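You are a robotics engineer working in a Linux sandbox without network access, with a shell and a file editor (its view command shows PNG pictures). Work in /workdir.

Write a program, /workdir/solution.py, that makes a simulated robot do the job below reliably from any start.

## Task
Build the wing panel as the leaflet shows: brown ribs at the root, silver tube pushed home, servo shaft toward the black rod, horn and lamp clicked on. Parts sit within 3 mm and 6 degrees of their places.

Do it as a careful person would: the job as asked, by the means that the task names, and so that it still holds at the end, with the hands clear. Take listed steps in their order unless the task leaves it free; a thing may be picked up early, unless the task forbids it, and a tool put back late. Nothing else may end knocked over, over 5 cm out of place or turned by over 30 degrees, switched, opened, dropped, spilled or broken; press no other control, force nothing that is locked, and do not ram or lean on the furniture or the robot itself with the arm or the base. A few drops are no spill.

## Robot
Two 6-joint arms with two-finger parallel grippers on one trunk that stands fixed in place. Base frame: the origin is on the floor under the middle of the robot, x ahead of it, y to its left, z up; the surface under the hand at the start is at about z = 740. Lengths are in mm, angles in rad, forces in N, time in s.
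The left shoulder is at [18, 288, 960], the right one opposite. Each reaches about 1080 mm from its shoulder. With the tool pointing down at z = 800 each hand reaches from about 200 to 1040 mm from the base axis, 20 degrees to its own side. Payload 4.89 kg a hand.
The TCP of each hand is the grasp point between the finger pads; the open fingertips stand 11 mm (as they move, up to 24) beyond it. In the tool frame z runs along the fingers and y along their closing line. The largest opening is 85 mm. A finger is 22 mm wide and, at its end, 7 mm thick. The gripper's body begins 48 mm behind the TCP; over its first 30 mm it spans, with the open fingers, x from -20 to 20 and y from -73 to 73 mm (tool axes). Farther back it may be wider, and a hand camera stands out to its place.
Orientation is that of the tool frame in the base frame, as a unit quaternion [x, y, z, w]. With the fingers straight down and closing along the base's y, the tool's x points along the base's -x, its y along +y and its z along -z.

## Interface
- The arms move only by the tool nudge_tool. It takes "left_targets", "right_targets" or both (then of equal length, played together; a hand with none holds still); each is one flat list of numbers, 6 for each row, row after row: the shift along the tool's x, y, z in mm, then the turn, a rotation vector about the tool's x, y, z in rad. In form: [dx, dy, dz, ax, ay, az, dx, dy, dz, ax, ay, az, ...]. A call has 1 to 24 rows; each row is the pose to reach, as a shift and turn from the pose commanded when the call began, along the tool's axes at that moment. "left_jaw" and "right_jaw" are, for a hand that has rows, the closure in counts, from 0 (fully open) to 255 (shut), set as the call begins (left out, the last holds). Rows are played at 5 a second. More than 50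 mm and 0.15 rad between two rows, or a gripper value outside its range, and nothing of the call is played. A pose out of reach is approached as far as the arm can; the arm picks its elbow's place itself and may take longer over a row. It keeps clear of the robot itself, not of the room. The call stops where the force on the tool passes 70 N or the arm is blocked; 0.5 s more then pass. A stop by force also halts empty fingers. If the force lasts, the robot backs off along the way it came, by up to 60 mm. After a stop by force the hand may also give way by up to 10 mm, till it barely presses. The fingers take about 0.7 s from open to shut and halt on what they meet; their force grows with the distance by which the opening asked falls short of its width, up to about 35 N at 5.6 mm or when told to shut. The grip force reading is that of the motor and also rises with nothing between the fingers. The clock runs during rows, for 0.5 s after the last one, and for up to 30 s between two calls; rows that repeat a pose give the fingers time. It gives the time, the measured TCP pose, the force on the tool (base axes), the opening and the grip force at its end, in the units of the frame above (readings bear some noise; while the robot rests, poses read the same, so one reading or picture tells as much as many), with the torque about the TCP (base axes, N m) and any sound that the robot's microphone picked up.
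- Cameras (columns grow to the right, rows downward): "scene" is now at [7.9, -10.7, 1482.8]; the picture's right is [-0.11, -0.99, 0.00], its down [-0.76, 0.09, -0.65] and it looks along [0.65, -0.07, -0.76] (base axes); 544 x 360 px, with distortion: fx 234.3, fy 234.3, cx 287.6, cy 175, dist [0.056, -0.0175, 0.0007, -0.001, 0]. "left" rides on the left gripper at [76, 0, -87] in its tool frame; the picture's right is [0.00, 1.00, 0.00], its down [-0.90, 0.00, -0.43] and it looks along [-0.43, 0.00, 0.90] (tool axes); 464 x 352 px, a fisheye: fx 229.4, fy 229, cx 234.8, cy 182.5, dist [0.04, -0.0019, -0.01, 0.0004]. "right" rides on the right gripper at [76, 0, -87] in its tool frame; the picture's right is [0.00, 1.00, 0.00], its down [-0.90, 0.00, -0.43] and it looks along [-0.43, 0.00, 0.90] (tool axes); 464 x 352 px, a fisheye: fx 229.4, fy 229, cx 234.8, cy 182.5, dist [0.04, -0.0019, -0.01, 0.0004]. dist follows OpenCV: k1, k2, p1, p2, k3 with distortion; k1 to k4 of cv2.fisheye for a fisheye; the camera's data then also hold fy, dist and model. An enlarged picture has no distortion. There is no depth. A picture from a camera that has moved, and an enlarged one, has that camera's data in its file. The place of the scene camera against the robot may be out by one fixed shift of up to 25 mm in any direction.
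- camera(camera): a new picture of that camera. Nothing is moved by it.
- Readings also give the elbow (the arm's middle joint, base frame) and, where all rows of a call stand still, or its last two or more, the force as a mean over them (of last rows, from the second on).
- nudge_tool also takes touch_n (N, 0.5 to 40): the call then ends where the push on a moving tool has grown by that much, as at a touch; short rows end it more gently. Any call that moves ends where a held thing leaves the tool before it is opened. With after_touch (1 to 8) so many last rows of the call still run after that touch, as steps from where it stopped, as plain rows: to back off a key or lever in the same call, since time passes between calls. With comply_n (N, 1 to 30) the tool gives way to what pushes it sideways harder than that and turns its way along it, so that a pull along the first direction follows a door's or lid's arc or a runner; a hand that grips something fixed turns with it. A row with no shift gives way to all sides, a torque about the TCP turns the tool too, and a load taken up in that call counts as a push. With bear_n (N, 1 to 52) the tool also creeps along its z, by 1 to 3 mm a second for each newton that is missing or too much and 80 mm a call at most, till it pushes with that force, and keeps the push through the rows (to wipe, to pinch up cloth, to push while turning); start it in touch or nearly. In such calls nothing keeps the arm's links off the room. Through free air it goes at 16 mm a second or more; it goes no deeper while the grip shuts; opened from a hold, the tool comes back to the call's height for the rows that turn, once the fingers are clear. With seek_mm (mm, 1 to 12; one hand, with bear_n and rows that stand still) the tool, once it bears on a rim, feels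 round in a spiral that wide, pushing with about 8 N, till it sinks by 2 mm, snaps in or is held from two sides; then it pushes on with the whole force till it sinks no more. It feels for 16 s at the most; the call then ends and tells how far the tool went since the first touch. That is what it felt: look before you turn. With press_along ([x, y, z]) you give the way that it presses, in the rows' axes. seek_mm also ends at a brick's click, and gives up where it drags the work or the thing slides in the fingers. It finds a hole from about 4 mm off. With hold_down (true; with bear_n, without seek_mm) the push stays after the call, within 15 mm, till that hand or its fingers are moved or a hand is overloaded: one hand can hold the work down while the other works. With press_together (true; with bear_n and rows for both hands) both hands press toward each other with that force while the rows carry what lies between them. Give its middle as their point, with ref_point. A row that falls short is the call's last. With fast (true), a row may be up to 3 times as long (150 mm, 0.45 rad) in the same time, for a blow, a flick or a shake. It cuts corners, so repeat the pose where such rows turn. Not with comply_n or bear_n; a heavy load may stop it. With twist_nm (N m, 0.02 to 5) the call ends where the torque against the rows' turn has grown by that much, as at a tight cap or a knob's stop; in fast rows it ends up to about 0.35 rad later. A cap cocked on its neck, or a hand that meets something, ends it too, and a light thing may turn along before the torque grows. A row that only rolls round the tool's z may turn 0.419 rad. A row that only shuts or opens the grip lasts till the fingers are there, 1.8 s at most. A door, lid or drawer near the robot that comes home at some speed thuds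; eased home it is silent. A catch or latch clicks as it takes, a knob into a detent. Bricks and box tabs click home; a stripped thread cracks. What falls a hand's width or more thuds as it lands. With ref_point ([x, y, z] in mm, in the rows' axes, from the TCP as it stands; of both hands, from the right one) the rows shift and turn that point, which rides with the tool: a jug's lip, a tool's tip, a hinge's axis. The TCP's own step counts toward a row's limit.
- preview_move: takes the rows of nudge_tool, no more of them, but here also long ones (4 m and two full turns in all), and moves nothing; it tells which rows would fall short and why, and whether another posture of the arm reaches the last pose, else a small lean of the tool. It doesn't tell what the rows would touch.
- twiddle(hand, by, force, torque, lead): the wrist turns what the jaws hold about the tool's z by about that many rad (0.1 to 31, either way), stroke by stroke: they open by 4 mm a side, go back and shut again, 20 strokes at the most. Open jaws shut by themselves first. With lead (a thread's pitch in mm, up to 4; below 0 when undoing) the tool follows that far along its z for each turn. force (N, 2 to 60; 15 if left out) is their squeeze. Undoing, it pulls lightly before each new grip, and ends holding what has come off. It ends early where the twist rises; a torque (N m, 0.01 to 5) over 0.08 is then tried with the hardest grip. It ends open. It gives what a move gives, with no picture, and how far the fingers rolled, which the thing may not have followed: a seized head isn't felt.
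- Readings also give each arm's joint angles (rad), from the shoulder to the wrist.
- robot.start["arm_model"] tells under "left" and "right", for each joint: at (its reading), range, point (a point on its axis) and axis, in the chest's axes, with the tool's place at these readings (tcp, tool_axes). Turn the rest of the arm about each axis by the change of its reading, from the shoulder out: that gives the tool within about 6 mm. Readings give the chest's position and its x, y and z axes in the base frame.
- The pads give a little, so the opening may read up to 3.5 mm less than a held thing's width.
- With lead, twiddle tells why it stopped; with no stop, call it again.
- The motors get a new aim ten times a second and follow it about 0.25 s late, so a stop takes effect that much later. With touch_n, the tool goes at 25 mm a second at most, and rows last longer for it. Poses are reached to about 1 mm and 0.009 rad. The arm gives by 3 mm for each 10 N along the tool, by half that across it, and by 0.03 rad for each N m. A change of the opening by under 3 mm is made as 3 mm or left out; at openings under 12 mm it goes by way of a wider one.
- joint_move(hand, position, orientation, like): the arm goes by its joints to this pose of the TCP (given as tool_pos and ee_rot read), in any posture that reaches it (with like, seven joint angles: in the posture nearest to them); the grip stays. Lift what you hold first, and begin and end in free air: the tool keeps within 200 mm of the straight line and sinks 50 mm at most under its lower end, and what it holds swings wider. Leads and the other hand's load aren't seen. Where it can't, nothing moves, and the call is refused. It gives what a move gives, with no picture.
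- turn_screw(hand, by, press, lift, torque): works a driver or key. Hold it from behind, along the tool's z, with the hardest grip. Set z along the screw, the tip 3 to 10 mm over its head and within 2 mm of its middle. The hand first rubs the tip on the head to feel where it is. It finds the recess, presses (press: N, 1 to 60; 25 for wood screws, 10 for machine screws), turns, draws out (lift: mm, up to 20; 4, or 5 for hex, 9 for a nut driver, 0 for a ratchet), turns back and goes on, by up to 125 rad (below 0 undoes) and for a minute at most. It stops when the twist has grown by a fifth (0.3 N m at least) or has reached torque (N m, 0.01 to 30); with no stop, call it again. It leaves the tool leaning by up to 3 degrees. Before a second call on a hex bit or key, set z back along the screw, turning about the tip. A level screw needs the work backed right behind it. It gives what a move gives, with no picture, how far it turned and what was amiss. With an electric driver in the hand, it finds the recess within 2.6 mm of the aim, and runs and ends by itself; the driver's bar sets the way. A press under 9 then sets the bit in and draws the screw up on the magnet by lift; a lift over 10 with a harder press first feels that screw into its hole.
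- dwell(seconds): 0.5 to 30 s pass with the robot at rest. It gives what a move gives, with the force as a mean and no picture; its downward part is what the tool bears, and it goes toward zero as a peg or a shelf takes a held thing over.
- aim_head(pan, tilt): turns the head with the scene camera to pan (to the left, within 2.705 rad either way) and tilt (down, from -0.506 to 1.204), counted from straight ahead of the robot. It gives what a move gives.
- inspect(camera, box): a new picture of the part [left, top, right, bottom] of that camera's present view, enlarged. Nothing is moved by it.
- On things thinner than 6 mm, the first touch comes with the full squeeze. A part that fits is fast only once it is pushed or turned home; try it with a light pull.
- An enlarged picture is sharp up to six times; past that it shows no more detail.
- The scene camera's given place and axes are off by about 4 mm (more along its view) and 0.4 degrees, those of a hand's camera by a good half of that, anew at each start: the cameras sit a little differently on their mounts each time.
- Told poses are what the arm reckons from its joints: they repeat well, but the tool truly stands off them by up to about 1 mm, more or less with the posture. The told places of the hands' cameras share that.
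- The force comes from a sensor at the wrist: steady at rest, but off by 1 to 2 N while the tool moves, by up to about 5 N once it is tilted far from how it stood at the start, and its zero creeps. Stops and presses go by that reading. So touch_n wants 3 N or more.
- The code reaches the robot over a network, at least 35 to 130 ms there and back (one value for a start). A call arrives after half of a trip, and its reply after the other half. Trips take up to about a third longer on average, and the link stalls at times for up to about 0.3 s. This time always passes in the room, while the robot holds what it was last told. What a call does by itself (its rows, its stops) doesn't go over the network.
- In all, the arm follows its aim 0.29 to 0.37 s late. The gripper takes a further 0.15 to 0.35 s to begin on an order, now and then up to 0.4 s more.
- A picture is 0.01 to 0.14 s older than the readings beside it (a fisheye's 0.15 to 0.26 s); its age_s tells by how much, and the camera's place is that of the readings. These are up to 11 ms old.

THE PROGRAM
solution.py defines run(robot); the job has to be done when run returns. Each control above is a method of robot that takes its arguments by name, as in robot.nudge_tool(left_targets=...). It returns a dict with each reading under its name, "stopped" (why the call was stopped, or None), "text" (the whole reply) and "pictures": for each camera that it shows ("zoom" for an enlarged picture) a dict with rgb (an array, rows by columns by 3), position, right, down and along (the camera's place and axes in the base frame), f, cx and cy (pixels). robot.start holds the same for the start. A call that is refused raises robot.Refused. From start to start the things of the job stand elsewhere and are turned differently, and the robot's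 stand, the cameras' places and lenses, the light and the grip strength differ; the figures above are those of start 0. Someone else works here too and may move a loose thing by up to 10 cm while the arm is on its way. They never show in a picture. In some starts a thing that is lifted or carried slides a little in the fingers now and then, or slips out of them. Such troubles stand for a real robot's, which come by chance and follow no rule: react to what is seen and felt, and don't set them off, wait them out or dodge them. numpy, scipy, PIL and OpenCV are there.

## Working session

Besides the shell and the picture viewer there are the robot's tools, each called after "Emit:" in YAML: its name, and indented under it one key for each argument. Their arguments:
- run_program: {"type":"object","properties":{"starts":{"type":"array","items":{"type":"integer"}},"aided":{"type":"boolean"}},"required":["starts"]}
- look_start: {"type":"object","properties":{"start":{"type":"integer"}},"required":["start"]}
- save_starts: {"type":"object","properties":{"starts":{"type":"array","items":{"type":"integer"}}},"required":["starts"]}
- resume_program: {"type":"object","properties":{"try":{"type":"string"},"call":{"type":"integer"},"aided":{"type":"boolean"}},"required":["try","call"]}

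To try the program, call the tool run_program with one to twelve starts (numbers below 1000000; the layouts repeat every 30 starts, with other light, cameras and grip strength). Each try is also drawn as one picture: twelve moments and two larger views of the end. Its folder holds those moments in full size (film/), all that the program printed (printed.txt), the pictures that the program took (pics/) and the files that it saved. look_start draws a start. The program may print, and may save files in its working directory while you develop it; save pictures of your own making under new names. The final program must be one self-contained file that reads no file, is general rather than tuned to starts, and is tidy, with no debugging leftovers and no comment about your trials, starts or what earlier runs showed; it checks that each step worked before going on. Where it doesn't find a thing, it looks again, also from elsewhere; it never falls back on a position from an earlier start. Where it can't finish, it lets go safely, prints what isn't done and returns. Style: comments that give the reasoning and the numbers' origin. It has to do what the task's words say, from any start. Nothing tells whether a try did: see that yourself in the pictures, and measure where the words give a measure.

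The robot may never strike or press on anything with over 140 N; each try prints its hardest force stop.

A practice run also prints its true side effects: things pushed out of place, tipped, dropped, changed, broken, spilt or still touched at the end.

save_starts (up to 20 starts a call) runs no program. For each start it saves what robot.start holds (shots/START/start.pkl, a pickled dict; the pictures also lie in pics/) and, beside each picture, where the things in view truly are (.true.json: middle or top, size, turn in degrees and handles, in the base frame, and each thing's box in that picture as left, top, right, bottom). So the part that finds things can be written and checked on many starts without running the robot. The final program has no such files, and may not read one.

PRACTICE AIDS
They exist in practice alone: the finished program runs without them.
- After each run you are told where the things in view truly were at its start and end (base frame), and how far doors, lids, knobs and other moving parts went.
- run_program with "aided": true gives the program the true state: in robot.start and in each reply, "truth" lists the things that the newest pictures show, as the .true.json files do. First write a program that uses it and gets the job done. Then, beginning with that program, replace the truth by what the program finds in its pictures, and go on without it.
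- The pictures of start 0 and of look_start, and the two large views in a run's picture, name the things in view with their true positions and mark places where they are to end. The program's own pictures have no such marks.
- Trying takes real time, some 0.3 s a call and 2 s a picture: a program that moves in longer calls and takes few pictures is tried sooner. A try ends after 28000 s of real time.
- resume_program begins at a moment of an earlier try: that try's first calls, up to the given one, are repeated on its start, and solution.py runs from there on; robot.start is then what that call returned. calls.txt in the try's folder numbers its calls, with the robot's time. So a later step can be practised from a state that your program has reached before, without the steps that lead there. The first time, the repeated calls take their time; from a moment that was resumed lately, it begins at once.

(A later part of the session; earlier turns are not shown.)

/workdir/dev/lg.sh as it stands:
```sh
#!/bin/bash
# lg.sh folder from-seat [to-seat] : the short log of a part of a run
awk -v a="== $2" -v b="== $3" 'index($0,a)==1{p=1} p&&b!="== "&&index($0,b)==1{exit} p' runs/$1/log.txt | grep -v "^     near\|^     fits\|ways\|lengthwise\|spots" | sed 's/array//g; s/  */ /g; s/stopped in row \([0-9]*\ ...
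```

```bash
cd /workdir; ls; wc -l solution.py dev/src/*; cat dev/build.sh
```

```text
dev
pics
runs
shots
solution.py
start0
  2540 solution.py
   217 dev/src/10_geometry.py
   313 dev/src/20_models.py
   494 dev/src/30_vision.py
   275 dev/src/40_robot.py
   335 dev/src/50_job.py
   246 dev/src/55_plan.py
   522 dev/src/60_build.py
  4942 total
#!/bin/bash
# [FAULTS="{...}"] build.sh [final | state-file]
cd /workdir
if [ "$1" = final ]; then cat dev/src/[0-9]*.py | grep -v '#DEV$' > solution.py; else cat dev/src/[0-9]*.py dev/hooks.py > solution.py
  if [ -n "$FAULTS" ]; then echo "_FAULTS.update($FAULTS)" >> solution.py; fi
  if [ -n "$1" ]; then python -c "
import sys,zlib,base64,re
f=sys.argv[1]; print('_STATE=%r; _OFFSET[0]=%s'%(base64.b64encode(zlib.compress(open(f,'rb').read())).decode(),re.findall(r'state_(\d+)',f)[0]))" $1 >> solution.py; fi
fi
python -c "import ast;ast.parse(open('/workdir/solution.py').read())"
```

Emit:
resume_program:
  try: "042_start1"
  call: 353
  aided: true

```text
start 1: the program ran to its end; ended at 1154 s after 476 calls; force stops 0; side effects: none; picture: runs/043_start1/film.png
truly, at the start (base frame, mm): spruce spar middle [491.0, 57.0, 757.0], turned -92.0 degrees; spruce spar middle [525.0, 55.0, 757.0], turned -92.0 degrees; spruce spar middle [559.0, 54.0, 757.0], turned -92.0 degrees; plywood rib middle [737.0, -354.0, 759.0], turned -88.0 degrees; plywood rib middle [734.0, -264.0, 759.0], turned -88.0 degrees; plywood rib middle [739.0, -414.0, 759.0], turned -88.0 degrees; balsa rib middle [733.0, -234.0, 759.0], turned -88.0 degrees; balsa rib middle [736.0, -324.0, 759.0], turned -88.0 degrees; balsa rib middle [738.0, -384.0, 759.0], turned -88.0 degrees; balsa rib middle [735.0, -294.0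, 759.0], turned -88.0 degrees; white wing tip middle [538.0, -437.0, 757.0], turned -91.0 degrees; carbon rod middle [660.0, 439.0, 757.0], turned 4.0 degrees; aluminium joiner tube middle [663.0, 403.0, 758.0], turned 4.0 degrees; trailing edge strip middle [658.0, 482.0, 756.0], turned 4.0 degrees; servo mount middle [887.0, 371.0, 747.0], turned -126.0 degrees; aileron servo middle [587.0, 289.0, 757.0], turned -130.0 degrees
truly, at the end (base frame, mm): spruce spar middle [728.0, 51.0, 787.0], turned -90.0 degrees; spruce spar middle [668.0, 51.0, 795.0], turned -90.0 degrees; spruce spar middle [668.0, 52.0, 773.0], turned -90.0 degrees; plywood rib middle [693.0, 170.0, 784.0], turned -90.0 degrees; plywood rib middle [693.0, 215.0, 784.0], turned -90.0 degrees; plywood rib middle [693.0, 125.0, 784.0], turned -90.0 degrees; balsa rib middle [693.0, 80.0, 784.0], turned -90.0 degrees; balsa rib middle [693.0, -35.0, 784.0], turned -90.0 degrees; balsa rib middle [693.0, -75.0, 784.0], turned -90.0 degrees; balsa rib middle [693.0, 35.0, 784.0], turned -90.0 degrees; white wing tip middle [693.0, -122.0, 787.0], turned -90.0 degrees; carbon rod middle [622.0, 51.0, 788.0], turned -90.0 degrees; aluminium joiner tube middle [689.0, 176.0, 783.0], turned 90.0 degrees; trailing edge strip middle [791.0, 58.0, 772.0], turned -90.0 degrees; servo mount middle [698.0, -1.0, 793.0], turned -90.0 degrees; aileron servo middle [699.0, -1.0, 797.0], turned 0.0 degrees
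silver tube: the silver tube slipped out of the fingers
The wing panel is built.
OFF: ['silver tube [-2.5, 1.0, -1.1]']
```

```bash
cd /workdir; dev/lg.sh 043_start1 "wing tip" "zzz" | cut -c1-200 | head -90; dev/build.sh
```

```text
== wing tip call 0 t 508.7
 sight [13.19 10.53 -0.01 0. 0. 6.51] 0.01
 discover [-138. -751. 15.] 0.46 (([-130.71, -748.84, 18.07]), ([0.97, 0.25, 0.]), ([-0., -0., 1.])) call 22
 sight [0.54 0.07 -0.17 0.03 -0.01 -0.] 0.6
 grasp right [0. 0. 17.] dir [0. 0. -1.] w 22.0 lean 0.0 roll 0.76 cost 0.3 call 29
 closed 22.1 miss [-0.03 0.11 0.02 -0.04 0.09 -0.18] force [0.2, -0.1, 0.9]
 held [-1.75 1.49 -0.04 7.35 0.03 -0.39] 0.45 call 39
 held [-0.31 -0.03 0.2 -0.02 0.17 0.08] 0.46 call 42
 feel [0. 0.] [-0.08 0.13 7.97 0.06 0.23 0.25] [1.0, 0.9, 2.7] stop
 held [-0.32 0.04 0.34 -0.07 0.22 -0.1] 0.46 call 48
 feel [0. 0.] [-0.18 0.3 7.85 -0.12 -0.02 0.04] [1.0, 1.2, 1.9] stop
 feel [1. 0.] [1.08 0.16 7.76 -0.01 0.23 0.25] [0.6, 1.5, 2.6] stop
 feel [-1. 0.] [-0.96 0.26 6.77 -0.01 0.46 0.35] [0.4, 0.6, 1.1] stop
 feel [0. 1.] [-1.24 0.58 3.88 -0.47 0.1 0.14] [-2.4, -1.5, 1.8] stop
 feel [0. -1.] [-1.37 0.35 3.27 -0.35 -0.01 0.15] [-3.3, 0.5, 2.8] stop
 feel [2. 0.] [-1.41 0.42 3.17 -0.24 0.22 0.14] [-0.8, 1.3, 1.1] stop
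 feel [-2. 0.] [-3.27 -0.07 3.15 -0.24 -0.02 0.04] [4.1, 0.6, 1.8] stop
 placed [-0.71 -0.43 0.04 -0.08 -0.03 0.01] 0.44
== review rib 1 call 67
 placed [0.16 0.02 0.1 -0.01 0.08 0.1] 0.64
== review rib 2 call 74
 placed [-0.07 0.08 0.05 0.04 0.03 0.02] 0.6
== review rib 3 call 79
 placed [0.12 0.07 0.03 0.02 -0. -0.04] 0.57
== review rib 4 call 84
 placed [0.2 0.06 0.07 0.03 0.05 -0.05] 0.72
== review rib 5 call 89
 placed [0.19 0.2 0.06 0.02 0.08 -0.05] 0.71
== review rib 6 call 94
 placed [-0.02 0.29 0.08 -0.05 0.05 -0.05] 0.71
== review rib 7 call 99
 placed [-0.14 0.2 0.11 -0.07 0.1 -0.09] 0.73
== front top spar call 104 t 622.6
 sight [-1.51 0.47 0.03 0. -0.04 -0.] 0.63
 grasp left [6.5 0. 3.] dir [0. 0. -1.] w 10.0 lean 0.0 roll -1.18 cost 0.1 call 115
 closed 9.9 miss [0.29 0.12 0.09 -0.14 -0.2 -0.19] force [-0.9, -0.3, 1.0]
 held [1.22 -0.66 0.02 0. 0.2 -0.21] 0.72 call 126
 held [-0.25 -0.33 0.2 -0.01 -0.02 -0.04] 0.73 call 129
 feel [0. 0.] [-0.24 -0.49 0.51 -0.16 0.06 -0.31] [-1.7, 0.0, 1.6] stop
 placed [-0.49 -0.58 0.07 -0. -0.05 -0.12] 0.76
== rear top spar call 139 t 665.9
 sight [-1.51 -0.18 0.03 -0. -0.05 -0.05] 0.65
 grasp left [6.5 0. 3.] dir [0. 0. -1.] w 10.0 lean 0.0 roll -1.16 cost 0.1 call 150
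 closed 9.9 miss [-0.26 0.01 -0.43 0.03 0.16 0.05] force [-1.3, 0.0, 0.7]
 held [1.36 0.02 -0.27 -0.01 0.21 -0.54] 0.63 call 161
 held [-0.15 -0.41 -0.01 -0.02 0.13 -0.04] 0.65 call 164
 feel [0. 0.] [-0.2 0.33 6.93 -0.17 -0.07 0.02] [-1.5, -0.3, 1.3] stop
 held [-0.11 0.22 -0.34 -0.02 0. -0.01] 0.68 call 170
 held [0. 0.08 -0.17 -0.02 -0.08 0.14] 0.69 call 173
 feel [0. 0.] [-0.79 -0.2 3.46 -0.21 0.34 0.14] [-0.6, 0.0, 1.5] stop
 feel [1. 0.] [-0.72 -0.5 3.54 -0.21 0.18 0.14] [-2.1, 0.2, 2.1] stop
 feel [-1. 0.] [-0.02 1.01 0.5 -0.2 -0.31 0.06] [-1.0, 0.4, 0.5] stop
 placed [-0.58 0.08 0.12 -0.01 0.07 0.28] 0.7
== trailing edge call 187 t 723.1
 sight [-0.76 -0.63 0.09 0.02 0.02 -0.11] 0.58
 grasp left [-44.5 0. 2.] dir [0. 0. -1.] w 25.3 lean 0.0 roll -0.28 cost 0.0 call 198
 closed 25.3 miss [-0.29 0.25 0.25 -0.17 -0.23 -0.25] force [-1.3, 0.1, 0.8]
 held [-0.31 0.11 1.62 3.31 -0.51 -0.45] 0.78 call 209
 held [0.16 0.63 0.18 0.01 0.09 -0.03] 0.78 call 212
 feel [0. 0.] [0.42 0.17 1.12 0.22 -0.11 -0.] [-0.8, 0.7, 1.0] stop
 placed [0.38 0.95 0.21 0.08 0.12 0.15] 0.76
== black rod call 222 t 766.9
 sight [-1. -0.09 -0.01 0. 0. 0.2] 0.5
 grasp left [6.5 -0. 3.] dir [0. 0. -1.] w 6.0 lean 0.0 roll -0.19 cost 0.0 call 233
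 closed 5.5 miss [-0.05 0.07 -0.39 0. 0.05 0.24] force [-2.1, 0.5, 0.3]
 held [1.89 -0.57 0.05 -0. 0.22 -0.18] 0.6 call 244
 held [0.19 0.04 -0.09 -0. 0.06 -0.02] 0.62 call 247
 feel [0. 0.] [-0.22 0.85 -2.18 0.01 -0.08 -0.25] [-3.1, 0.5, 3.4] None
 placed [-0.96 -0.74 -0.01 0. 0.02 -0.09] 0.62
== silver tube call 257 t 811.3
 sight [-1.25 -0.1 0. 0. -0. 0.39] 0.61
 grasp left [85. 0. 4.] dir [-0.72 0. -0.7] w 8.0 lean 0.8 roll -0.06 cost 4.0 call 265
 closed 7.6 miss [0.05 -0.17 0.05 -0.1 0.02 -0.13] force [-3.2, -0.3, -1.4]
 DROP at [-6.06 187.88 92.69 0.16 0.02 4.04] width 0.0 call 270
silver tube: the silver tube slipped out of the fingers
 discover [-3. 189. 15.] 0.83 (([1.19, 187.53, 18.56]), ([1. , 0.07, 0.]), ([-0., -0., 1.])) call 288
 sight [0.01 0.34 -0.01 0. 0.01 0.43] 0.63
 grasp left [85. 0. 4.] dir [-0.72 0. -0.7] w 8.0 lean 0.8 roll -0.06 cost 4.1 call 296
 closed 7.6 miss [0.48 0.26 0.43 0.17 0.01 0.02] force [-2.5, 0.0, -1.4]
 held [-0.9 -0.48 -2.26 0. -2.22 0.02] 0.59 call 310
 held [0.24 -0.34 -0.14 0. -0.07 0.03] 0.61 call 314
 feel [0. -1.] [0.43 0.35 0.61 0.1 -0.15 -0.04] [-1.0, -1.8, 0.7] None
 placed [0.33 0.08 -0.08 -0. 0.17 -0.] 0.44
== review front top spar call 335
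 placed [-0.9 0.17 0.09 -0.01 -0.01 0.1] 0.75
== review rear top spar call 343
 placed [-0.98 0.21 0.12 -0.01 -0.01 0.12] 0.73
== review trailing edge call 351
 placed [0.46 1.1 0.2 0.09 0.13 0.09] 0.72
== review black rod call 359
```

```bash
cd /workdir; cat dev/src/60_build.py
```

```text
# ---------------------------------------------------------------------------------------------- building

@dataclass
class Seat:
    """A place of the wing and the kind of part that belongs there."""
    name: str
    kind: Kind
    pose: np.ndarray        # in the frame of the base
    entry: float            # mm from where the part may first touch to home
    base: 'Seat' = None     # the seat of the part that it goes on; None for the jig
    clicks: bool = False
    slack: float = 1.8      # mm from home within which a touch is taken for the seat's end
    beyond: float = 3.5     # mm past home that the hand aims at, to be sure of that touch
    way: tuple = (0, 0, 1)  # out of the seat
    butts: bool = False     # whether the part is then slid against the stop at the root
    disturbs: tuple = ()    # the earlier seats whose parts its fitting can move
    part: Thing = None

    @property
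    def target(self):
        return (self.base.part.pose if self.base else np.eye(4)) @ self.pose


def leaflet_steps():
    """The seats in the leaflet's order."""
    spanwise = math.pi / 2
    # The lower spar butts against the root's stop, so that its other end stays short of the wing tip's wall.
    lower_spar = Seat('lower spar', SPRUCE_SPAR, frame(0, -163.6, BED, spanwise), 7.3, butts=True)
    ribs = [Seat(f'rib {number}', BROWN_RIB if number <= 3 else BALSA_RIB, frame(25, y, BED), 9.4)
            for number, y in enumerate(SLOTS, 1)]
    # A wing tip that comes down on the lower spar's end levers the ribs up, with too little force to be felt.
    tip = Seat('wing tip', WING_TIP, frame(25, TIP_SLOT, BED), 9.4, disturbs=ribs)
    long_parts = [Seat('front top spar', SPRUCE_SPAR, frame(0, -163.6, 52, spanwise), 6),
                  Seat('rear top spar', SPRUCE_SPAR, frame(60, -163.6, 44.3, spanwise), 7),
                  Seat('trailing edge', EDGE_STRIP, frame(122.6, -157, BED, -spanwise), 7),
                  Seat('black rod', CARBON_ROD, frame(-46, -163.6, 45.2, spanwise), 7.5)]
    # The tube is lined up with its end over the mat, passes the three brown ribs and ends at the fourth rib. It is
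    # aimed half a mm short of that, since ribs that it rocks work the long parts along.
    tube = Seat('silver tube', SILVER_TUBE, frame(22, -40, 40, spanwise), 160, way=(0, 1, 0), slack=5, beyond=0,
                disturbs=long_parts)
    mount = Seat('servo mount', SERVO_MOUNT, frame(30, -215, 45.6), 12.4)
    servo = Seat('servo', AILERON_SERVO, frame(z=-6.2), 18.6, mount)
    return [lower_spar, *ribs, tip, *long_parts, tube, mount, servo,
            Seat('lamp', RED_LAMP, frame(-0.8, 2, 28.1), 6.1, tip, True, 3.2),
            Seat('horn', SERVO_HORN, frame(SHAFT, 0, 29.6), 4.8, servo, True, 3.2)]


TOP_SPARS = Shape([box((-5, 5), (-339, 11), (52, 58)), box((55, 65), (-339, 11), (44.3, 50.3))])
RUBS = ((0, 0), (1, 0), (-1, 0), (0, 1), (0, -1), (2, 0), (-2, 0))     # mm; the seats are tightest along x


class Builder(Planner):
    def __init__(self, robot):
        super().__init__(robot)
        self.seats = leaflet_steps()

    def arms_for(self, part):
        """The left arm reaches the whole jig with ease, so it comes first unless the part lies to the right of it."""
        return self.arms if part.pose[1, 3] > -330 else self.arms[::-1]

    def sight(self, part, target, arms, loyalty):
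        """Looks at the part from where a hand will take it; gives that hand, or None if the part isn't there."""
        shape, take = part.shape, self.choose_take(part, target, arms)
        if take:
            arm, opening, views = take.arm, take.opening, [self.standoff(take, 60)]
        else:
            arm, opening = arms[0], 40
            views = [frame(*carry(part.pose, shape.middle)[:2], shape.top(part.pose) + 70) @ DOWN]
        if shape.radius > 100:
            # Only an end shows how a long part lies lengthwise.
            along = (inv(part.pose) @ views[0])[0, 3]
            views.insert(0, shifted(views[0], part.pose[:3, 0] * (math.copysign(shape.high[0] - 35, along) - along)))
        pictures = [self.view(arm, view, opening, around(shape, part.pose, 20)) for view in views]
        matcher = self.matcher(part, pictures)
        _, pose = matcher.recognise(part.pose, loyalty)
        if shape is RIB and slant(pose) < 0.4:
            # After a jolt, a rib leans in its slot.
            pose = matcher.rock(pose)
        seen = min(self.matcher(part, [picture]).support(pose) for picture in pictures)
        if slant(pose) > 0.4:
            # A fit that has sunk into what the part lies on would leave the fingers no room beside it.
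            pose = raised(pose, np.clip(-self.room(shape, pose, part), 0, 2))
        log('   sight', untwist(inv(part.pose) @ pose) * DEG, round(seen, 2))  #DEV
        show('sight', pictures, [(shape, pose, self.blockers(part))], part.kind.colour, part.pose, loyalty)  #DEV
        if seen < SEEN:
            part.lose(part.pose)
            return None
        part.pose = pose
        return arm

    def find(self, part, target):
        """Goes from guess to guess until a hand sees the part; gives that hand."""
        if part.unsure:
            part.lose(part.pose)
        if part.pose is not None:
            # From above, a rib or the trailing edge hardly shows which way round it is; the head saw that.
            loyalty = 0.3 if part.shape in (RIB, STRIP) or slant(part.pose) > 0.1 else 0.04
            if arm := self.sight(part, target, self.arms_for(part), loyalty):
                return arm
        for part.pose in self.guesses(part):
            if arm := self.sight(part, target, self.arms_for(part), 0.3):
                return arm
        raise Trouble(f'the {part.kind.name} was not found')

    @staticmethod
    def stood_up(hold):
        """The hold on a rib that was taken askew and has stood up on its lower edge as the fingers closed."""
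        across = hold.tool[:3, 1] * np.sign(hold.grip.tool[1, 1])
        pose = pivoted(hold.pose, carry(hold.pose, RIB.middle), arc(hold.pose[:3, 1], across))
        pose = raised(pose, RIB.bottom(hold.pose) - RIB.bottom(pose))
        log('   stood up', untwist(pose) * DEG)  #DEV
        return Hold(hold.arm, replace(hold.grip, tool=inv(pose) @ hold.tool, width=4, fitting=True), pose)

    def grasp(self, part, hold):
        """Goes in from the standoff and closes the fingers on the part."""
        arm, tool = hold.arm, hold.tool
        log('   grasp', arm.name, carry(hold.grip.tool, hold.grip.contact[:3, 3]), 'dir', hold.grip.tool[:3, 2], 'w', round(hold.grip.width, 1), 'lean', round(slant(tool @ DOWN), 2), 'roll', round(arm.posture(tool).roll, 2), 'cost', round(hold.cost, 1), 'call', self.link.robot.n)  #DEV
        arm.feel(tool, 5, 4)
        if norm((arm.tool - tool)[:3, 3]) > 2.4:
            self.failed_grips.append(tool[:3, 3])
            part.unsure = True
            raise Trouble(f'the fingers met something on their way to the {part.kind.name}')
        if self.room(gripper(round(hold.grip.width)), raised(tool, -1.5), part) < 0:
            # So shallow a grip cannot spare the arm's error of about 1 mm: the fingertips feel for the floor.
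            arm.feel(raised(tool, -3), 3, 0.7)
        miss = untwist(inv(tool) @ arm.tool)
        arm.set_fingers(0)
        log('   closed', arm.width, 'miss', miss * DEG, 'force', arm.reading('wrist_force'))  #DEV
        if part.shape is RIB and abs(arm.width - 4) < 1 and 0.2 < abs(hold.grip.tool[1, 1]) < 0.9:
            hold = self.stood_up(hold)
        if not max(1.5, hold.grip.width - 4.5) < arm.width < hold.grip.width + 2:
            arm.set_fingers(hold.opening)
            self.failed_grips.append(tool[:3, 3])
            part.lose(part.pose)
            raise Trouble(f'the fingers did not close on the {part.kind.name}')
        # The fingers centre and align the part; only along their faces does it keep the offset that it had.
        part.berth, part.snags = part.pose, 0
        arm.held, arm.grip = part, replace(hold.grip, tool=hold.grip.tool @ twist(miss * (1, 0, 1, 0, 1, 0)))
        part.pose = arm.load

    def release(self, hold):
        """Opens the fingers and backs them away."""
        arm = hold.arm
        arm.held.pose, arm.held = arm.load, None
        arm.set_fingers(hold.opening)
        arm.back_off(50)

    def clear_out(self, arm):
        """Lifts the hand off the work; a tube that is part way in the wing is first drawn out along itself."""
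        if arm.held and arm.held.kind is SILVER_TUBE and any(
                TUBE.gap(rib.shape, inv(arm.load) @ rib.pose, 1) < 0 or rib.shape.hides(
                    carry(inv(rib.pose) @ arm.load, [(-92, 0, 4)]), carry(inv(rib.pose) @ arm.load, (92, 0, 4)), -1)[0]
                for rib in self.others(arm.held) if rib.placed and rib.kind is BROWN_RIB):
            depth = SLOTS[0] + 20 - carry(arm.load, TUBE.corners)[:, 1].min()
            outward = arm.load[:3, 0] * np.sign(arm.load[1, 0])
            arm.feel(shifted(arm.tool, outward * depth), 8, 4)
        if arm.tool[2, 3] < 100:
            arm.move(arm.pulled_in(raised(arm.tool, 25)))

    def shove(self, part):
        """Shifts the part to a freer place with the shut fingers."""
        plan = self.way_out(part)
        if plan is None:
            self.failed_grips.append(carry(part.pose, part.shape.middle))
            raise Trouble(f'the fingers cannot get at the {part.kind.name}')
        arm, tool, presses, way = plan
        log('   shove', arm.name, tool[:3, 3], way, presses, 'call', self.link.robot.n)  #DEV
        self.travel(arm, raised(tool, max(12, part.shape.top(part.pose) + 30 - tool[2, 3])), 0)
        part.lose(shifted(part.pose, way))
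        # Should the part stay where it is, the next shove is a different one.
        self.failed_grips.append(tool[:3, 3])
        if presses:
            arm.feel(raised(tool, -4), 3, 2)
            poses = arm.path(arm.tool, shifted(arm.tool, way), 6)
            arm.follow(poses[:1] + poses, bear_n=5, press_along=(-UP @ tool[:3, :3]).tolist())
        else:
            arm.feel(tool, 3, 3)
            arm.feel(shifted(arm.tool, way + 3 * unit(way)), 4, 3)
        log('   shoved', (arm.tool - tool)[:3, 3], arm.reading('wrist_force'), self.link.reply['stopped'])  #DEV

    def hand_over(self, giver, hold):
        """Takes the part to the meeting place, where the other hand looks at it and takes it over."""
        part, taker = giver.held, hold.arm
        self.travel(giver, hold.pose @ giver.grip.tool, room=15)
        part.pose = hold.pose
        try:
            self.travel(taker, hold.backed(WAITING), hold.opening)
            taker.move(hold.backed(60))
            giver.move(hold.pose @ giver.grip.tool)
            pictures = [camera.look(around(part.shape, part.pose, 15)) for camera in (taker, giver, self.head)]
            for picture in pictures:
                picture.blockers = [giver.body, taker.body]
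            matcher = self.matcher(part, pictures).about(giver.grip.tool @ giver.grip.contact)
            seen, hold.pose = matcher.confirm(part.pose, (2, 2, 2, 0.03, 0.03, 0.02), (7, 4, 5, 0.1, 0.2, 0.05))
            log('   meeting', untwist(inv(part.pose) @ hold.pose) * DEG, round(seen, 2))  #DEV
            if seen < 0.2:
                raise Trouble(f'the {part.kind.name} is not seen in the fingers')
            taker.move(hold.backed(45))
            self.grasp(part, hold)
            self.release(Hold(giver, giver.grip, hold.pose))
        finally:
            idle = giver if taker.held else taker
            idle.back_off(90)
            self.park(idle)

    def lay_down(self, arm, target=None):
        """Lays the held part on a free place, if it can be in a way that helps toward the target."""
        part = arm.held
        take = Hold(arm, arm.grip, arm.load)
        hold = self.stopover(part, take, target) or self.stopover(part, take)
        if hold:
            log('   lay down', untwist(hold.pose) * DEG, 'call', self.link.robot.n)  #DEV
            self.travel(arm, raised(hold.tool, 25))
        # With no such place, it is set down where it is.
        arm.feel(hold.tool if hold else raised(arm.tool, -part.shape.bottom(arm.load)), 4, 2.5)
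        self.release(hold or take)
        part.unsure = True

    def pictures_of(self, arm, part, target, near):
        """Pictures of a part at its seat, anchored to the jig by a wide one that takes in the near points."""
        pictures = [arm.look(near)]
        if part.shape.radius < 50:
            pictures.append(arm.look(np.vstack([around(part.shape, pose, 10) for pose in (part.pose, target)])))
        elif part.kind is SILVER_TUBE:
            pictures.append(arm.look(around(TUBE, part.pose, 5)))
        self.anchor(arm, pictures)
        if part.shape.radius > 50:
            pictures.append(self.head.look(around(part.shape, part.pose, 20)))
            pictures[-1].blockers.append(arm.body)
            self.anchor(self.head, pictures[-1:])
        return pictures

    def measure(self, arm, seat):
        """Sees how the held part sits in the fingers and where its seat is, both in the same pictures."""
        part, shape, colour = arm.held, arm.held.shape, arm.held.kind.colour
        part.pose = arm.load
        near = carry(arm.tool, box((-15, 110), (-60, 60), (20, 50)))
        if part.kind is SILVER_TUBE:
            near = box((-30, 80), (-10, 60), (BED, 55))
        pictures = self.pictures_of(arm, part, seat.target, near)
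        if shape.radius < 50:
            pictures = pictures[1:]
        # A part can slide along the fingers' faces and pivot between them; the two tapered ones can also roll.
        matcher = Matcher(pictures, shape, 'pale' if colour == 'white' else colour, self.blockers(part),
                          arm.grip.tool @ arm.grip.contact)
        aside, roll = {WING_TIP: (1.5, 0.2), EDGE_STRIP: (0, 0.12)}.get(part.kind, (0, 0))
        spread = (6 * (not shape.slender), aside, 5, roll, 0.12, 0)
        seen, pose = matcher.confirm(part.pose, (0.7, 0.4, 0.3, 0.005, 0.005, 0.01), spread)
        if shape.slender:
            pose = self.matcher(part, pictures[-1:]).lengthwise(pose)
        log('   held', untwist(inv(part.pose) @ pose) * DEG, round(seen, 2), 'jig', untwist(arm.jig)[:3], 'call', self.link.robot.n)  #DEV
        if seen < 0.2:
            raise Trouble(f'the {part.kind.name} is not seen in the fingers')
        part.pose, arm.grip = pose, replace(arm.grip, tool=inv(pose) @ arm.tool)
        if seat.base:
            base = seat.base.part
            before = base.pose  #DEV
            base.pose = self.matcher(base, pictures).refine(base.pose, (1, 1, 0.2, 0.01, 0.01, 0.03))
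            log('   base', untwist(inv(before) @ base.pose) * DEG)  #DEV
            show('base', pictures, [(base.shape, base.pose, self.blockers(base))])  #DEV
        elif seat.kind is SERVO_MOUNT:
            spars = [thing for thing in self.things if thing.kind is SPRUCE_SPAR]
            shift = Matcher(pictures, TOP_SPARS, 'spruce', self.blockers(*spars)).refine(
                np.eye(4), (1, 1e-3, 1e-3, 1e-5, 1e-5, 1e-5))
            log('   spars', untwist(shift))  #DEV
            seat.pose = frame(30 + shift[0, 3] - seat.pose[0, 3]) @ seat.pose

    def put(self, seat, hold):
        """Lowers the held part into its seat, or slides the tube in, and lets go."""
        arm, part, way = hold.arm, hold.arm.held, np.array(seat.way, float)
        likeness, is_tube = inv(seat.target) @ hold.pose, seat.kind is SILVER_TUBE
        sideways = np.array([[1.0, 0, 0], np.cross(way, (1, 0, 0))])

        def tool_at(distance, shift=(0, 0)):
            return shifted(seat.target @ likeness @ arm.grip.tool, way * distance + shift @ sideways)

        def short():
            return (arm.tool - tool_at(0))[:3, 3] @ way

        def line_up(hover):
            """Measures and corrects until that changes little; gives the shift that is still called for."""
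            for gap in (hover, 7, 7, 7):
                before = tool_at(seat.entry + gap)
                arm.move(before)
                self.measure(arm, seat)
                change = untwist(inv(before) @ tool_at(seat.entry + gap))
                if gap == 7 and norm(change[:3]) + part.shape.radius * norm(change[3:]) < 2.5:
                    break
            arm.move(tool_at(seat.entry + 3))
            # The arm shifts by whole mm, and turns by steps of 0.01 rad, which tells at the far end of the tube.
            lead = (-TUBE.high[0], 0, 4) if is_tube else part.shape.middle
            return np.round(sideways @ (carry(seat.target @ likeness, lead) - carry(arm.load, lead)))

        def goes_home(aim, rubs):
            """Where it jams, the part is rubbed sideways under a light push.

            A rib is easily pushed over, so the tube creeps, and is drawn back before each new aim."""
            for rub in rubs:
                if any(rub):
                    arm.move(tool_at(short() + (3 if is_tube else -1), aim + rub))
                arm.feel(tool_at(-seat.beyond, aim + rub), *((4, 0.7) if is_tube else (5, 1.5)))
                log('   feel', aim + rub, untwist(inv(seat.target @ likeness) @ arm.load) * DEG, arm.reading('wrist_force'), self.link.reply['stopped'])  #DEV
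                if short() < seat.slack:
                    return not seat.clicks or self.click(arm, tool_at(-16, rub))
            # That near home the part is in its guides, and may just have slid down the fingers, which hardly shows
            # in a picture. Whether it sits right is seen once they are off it.
            return len(rubs) > 1 and short() < min(7, seat.entry - 2) and not seat.clicks

        # A long part that has pivoted in the fingers hangs much lower at one end.
        hover = 22 if part.shape.slender else 7
        self.travel(arm, tool_at(seat.entry + hover + 6), room=hover + 1)
        for rubs in (RUBS[:1], RUBS, RUBS):
            if goes_home(line_up(hover), rubs):
                if seat.butts:
                    arm.feel(frame(y=5) @ arm.tool, 4, 0.5)
                    log('   butt', untwist(inv(seat.target @ likeness) @ arm.load) * DEG, arm.reading('wrist_force'), self.link.reply['stopped'])  #DEV
                self.release(hold)
                part.pose = seat.target
                return
            arm.move(shifted(arm.tool, way * (seat.entry + hover - short())))
            if not self.seating(part, Hold(arm, arm.grip, arm.load), seat.target):
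                raise Trouble('as it sits in the fingers, they would be in the way')
        raise Trouble(f'the {seat.name} does not go home')

    def click(self, arm, beyond):
        """Presses toward a pose beyond the seat, harder each time, until the part is heard to snap on."""
        self.link.heard = ''
        for force in (12, 18, 24, 30):
            arm.feel(beyond, force, 1.5)
            log('   press', force, arm.tool[:3, 3] - beyond[:3, 3] - 16 * UP, arm.reading('wrist_force'), self.link.heard)  #DEV
            if 'snap' in self.link.heard or 'click' in self.link.heard:
                return True
        return False

    def inspect(self, arm, part):
        """Sees how a part sits that has just been put in its seat."""
        tilt, target = min(0.15, 6 / part.shape.radius), part.pose
        spread, enough = (6 * (not part.shape.slender), 4, 6, 0.03, tilt, tilt), SEEN
        if part.kind is SILVER_TUBE:
            # The holes hold the tube in line. It mirrors the wood round it, so it shows poorly and misleads a search.
            spread, enough = np.zeros(6), 0.2
        pictures = self.pictures_of(arm, part, target, carry(arm.tool, box((-30, 110), (-60, 60), (70, 100))))
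        seen, pose = self.matcher(part, pictures).confirm(target, (1, 1, 0.2, 0.005, 0.005, tilt / 8), spread)
        if part.shape.slender:
            self.park(arm)
            pictures = [self.head.look(around(part.shape, target, 40))]
            self.anchor(self.head, pictures)
            pose = self.matcher(part, pictures).lengthwise(pose, 70)
        log('   placed', untwist(inv(target) @ pose) * DEG, round(seen, 2))  #DEV
        part.pose = pose
        if seen < enough:
            part.lose(target)

    @staticmethod
    def at_home(part, seat, tolerance=3):
        """Whether no corner of the part is farther from its place than that; the task allows 3 mm."""
        return part.pose is not None and any(part.shape.apart(part.pose @ likeness, seat.target) < tolerance
                                             for likeness in part.kind.likenesses)

    def pick_up(self, part, target, arm):
        """Takes the part that the arm has sighted; gives the arm that then holds it, or None if neither gets at it."""
        take = self.choose_take(part, target, [arm])
        if take is None and self.choose_take(part, target, [self.partner(arm)]):
            arm = self.sight(part, target, [self.partner(arm)], 0.3)
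            if arm is None:
                raise Trouble(f'the {part.kind.name} is not where it was seen')
            take = self.choose_take(part, target, [arm])
        if take is None:
            return None
        self.travel(arm, self.standoff(take, 15), take.opening, 5)
        self.grasp(part, take)
        self.clear_out(arm)
        return arm

    def make_room(self, part, target):
        """Frees a part that the fingers can't get at, by setting a neighbour aside or else by shoving it."""
        other = self.obstacle(part, target)
        log('   make room', other and (other.kind.name, other.pose[:3, 3]))  #DEV
        arm = other and self.pick_up(other, None, self.find(other, None))
        if arm:
            self.lay_down(arm)
        else:
            self.shove(part)

    def deliver(self, arm, seat):
        """Takes the held part to its seat, or else one step nearer to that."""
        part = arm.held
        take = Hold(arm, arm.grip, arm.load)
        hold = self.seating(part, take, seat.target)
        if hold is None and part.shape.radius > 50:
            if meeting := self.handover(part, take, self.seatings(part, seat.target)):
                self.hand_over(arm, meeting)
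                arm = meeting.arm
                hold = self.seating(part, replace(meeting, grip=arm.grip), seat.target)
        if hold is None:
            self.lay_down(arm, seat.target)
            return
        self.put(seat, hold)
        if not seat.clicks:
            self.inspect(arm, part)
        if self.at_home(part, seat):
            seat.part = part

    def free_hands(self):
        for arm in self.arms:
            self.clear_out(arm)
            if arm.held:
                self.lay_down(arm)

    def fit(self, seat):
        """Gets a part into the seat, with as many new beginnings as slips and moved parts call for."""
        loose = [thing for thing in self.things if thing.kind is seat.kind and not thing.placed]
        loose.sort(key=lambda thing: FREE if thing.pose is None else norm((thing.pose - seat.target)[:3, 3]))
        for attempt in range(16):
            try:
                if attempt:
                    self.free_hands()
                for thing in self.things:
                    # A neighbour that slipped as it was set aside may be in the way again.
                    if thing.pose is None and thing.trace is not None and thing not in loose:
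                        self.find(thing, None)
                part = min(loose, key=lambda thing: thing.snags)
                arm = self.find(part, seat.target)
                if self.at_home(part, seat) and not seat.clicks:
                    seat.part = part
                elif arm := self.pick_up(part, seat.target, arm):
                    self.deliver(arm, seat)
                else:
                    # A part that is hemmed in may come free as the others of its kind are used.
                    part.snags, part.unsure = part.snags + 1, True
                    if all(thing.snags for thing in loose):
                        self.make_room(part, seat.target)
            except Trouble as trouble:
                print(f'{seat.name}: {trouble}')
            if seat.part:
                seat.part.placed = True
                return
        raise Trouble(f'the {seat.name} could not be fitted')

    def look_again(self, seat):
        """Sees how a fitted part sits by now; gives the hold from whose standoff it was seen."""
        part = seat.part
        self.free_hands()
        hold = next(self.holds(part, seat.target, part.kind.fitting_grips, self.arms), None)
        if hold is None:
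            raise Trouble('no hand gets near it')
        self.travel(hold.arm, hold.backed(50), hold.opening)
        part.pose = seat.target
        self.inspect(hold.arm, part)
        return hold

    def review(self, seat):
        """Fits a part anew unless it is still well within its place."""
        log('== review', seat.name, 'call', self.link.robot.n)  #DEV
        try:
            self.look_again(seat)
            if self.at_home(seat.part, seat, 2.4):
                return
        except Trouble as trouble:
            print(f'{seat.name}: {trouble}')
        print(f'{seat.name}: it may have moved')
        seat.part.placed, seat.part = False, None
        self.fit(seat)

    def true_up(self, seat):
        """Slides the servo mount back where pressing on the horn has shifted it."""
        part = seat.part
        for _ in range(4):
            try:
                hold = self.look_again(seat)
                if part.pose is None:
                    raise Trouble('it is not seen in its place')
                if norm((part.pose - seat.target)[:3, 3]) < 1.6:
                    return
                hold.pose = part.pose
                self.grasp(part, hold)
                hold.arm.feel(seat.target @ hold.arm.grip.tool, 8, 1)
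                self.release(hold)
            except Trouble as trouble:
                print(f'{seat.name}: {trouble}')
        seat.part = None

    def prepare(self):
        self.find_jig()
        self.survey()
        for thing in self.things:  #DEV
            log(thing.kind.name if thing.kind else '-', None if thing.pose is None else (untwist(thing.pose) * DEG)[[0, 1, 5]].round(), end='; ')  #DEV
        for arm in self.arms:
            self.calibrate(arm)

    def build(self):
        for seat in self.seats:
            if seat.part is None:
                log('==', seat.name, 'call', self.link.robot.n, 't', self.link.reply['clock']); snapshot(self)  #DEV
                self.fit(seat)
                for earlier in seat.disturbs:
                    self.review(earlier)
        self.true_up(next(seat for seat in self.seats if seat.kind is SERVO_MOUNT))

    def finish(self):
        """Leaves the hands empty and clear of the work, and tells what is not done."""
        try:
            self.free_hands()
            for arm in self.arms:
                self.park(arm)
        except Trouble as trouble:
            print(trouble)
        missing = [seat.name for seat in self.seats if seat.part is None]
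        print(f'Not done: {", ".join(missing)}.' if missing else 'The wing panel is built.')


def run(robot):
    builder = Builder(robot)
    try:
        builder.prepare()
        builder.build()
    except Trouble as trouble:
        print(trouble)
    finally:
        builder.finish()
```

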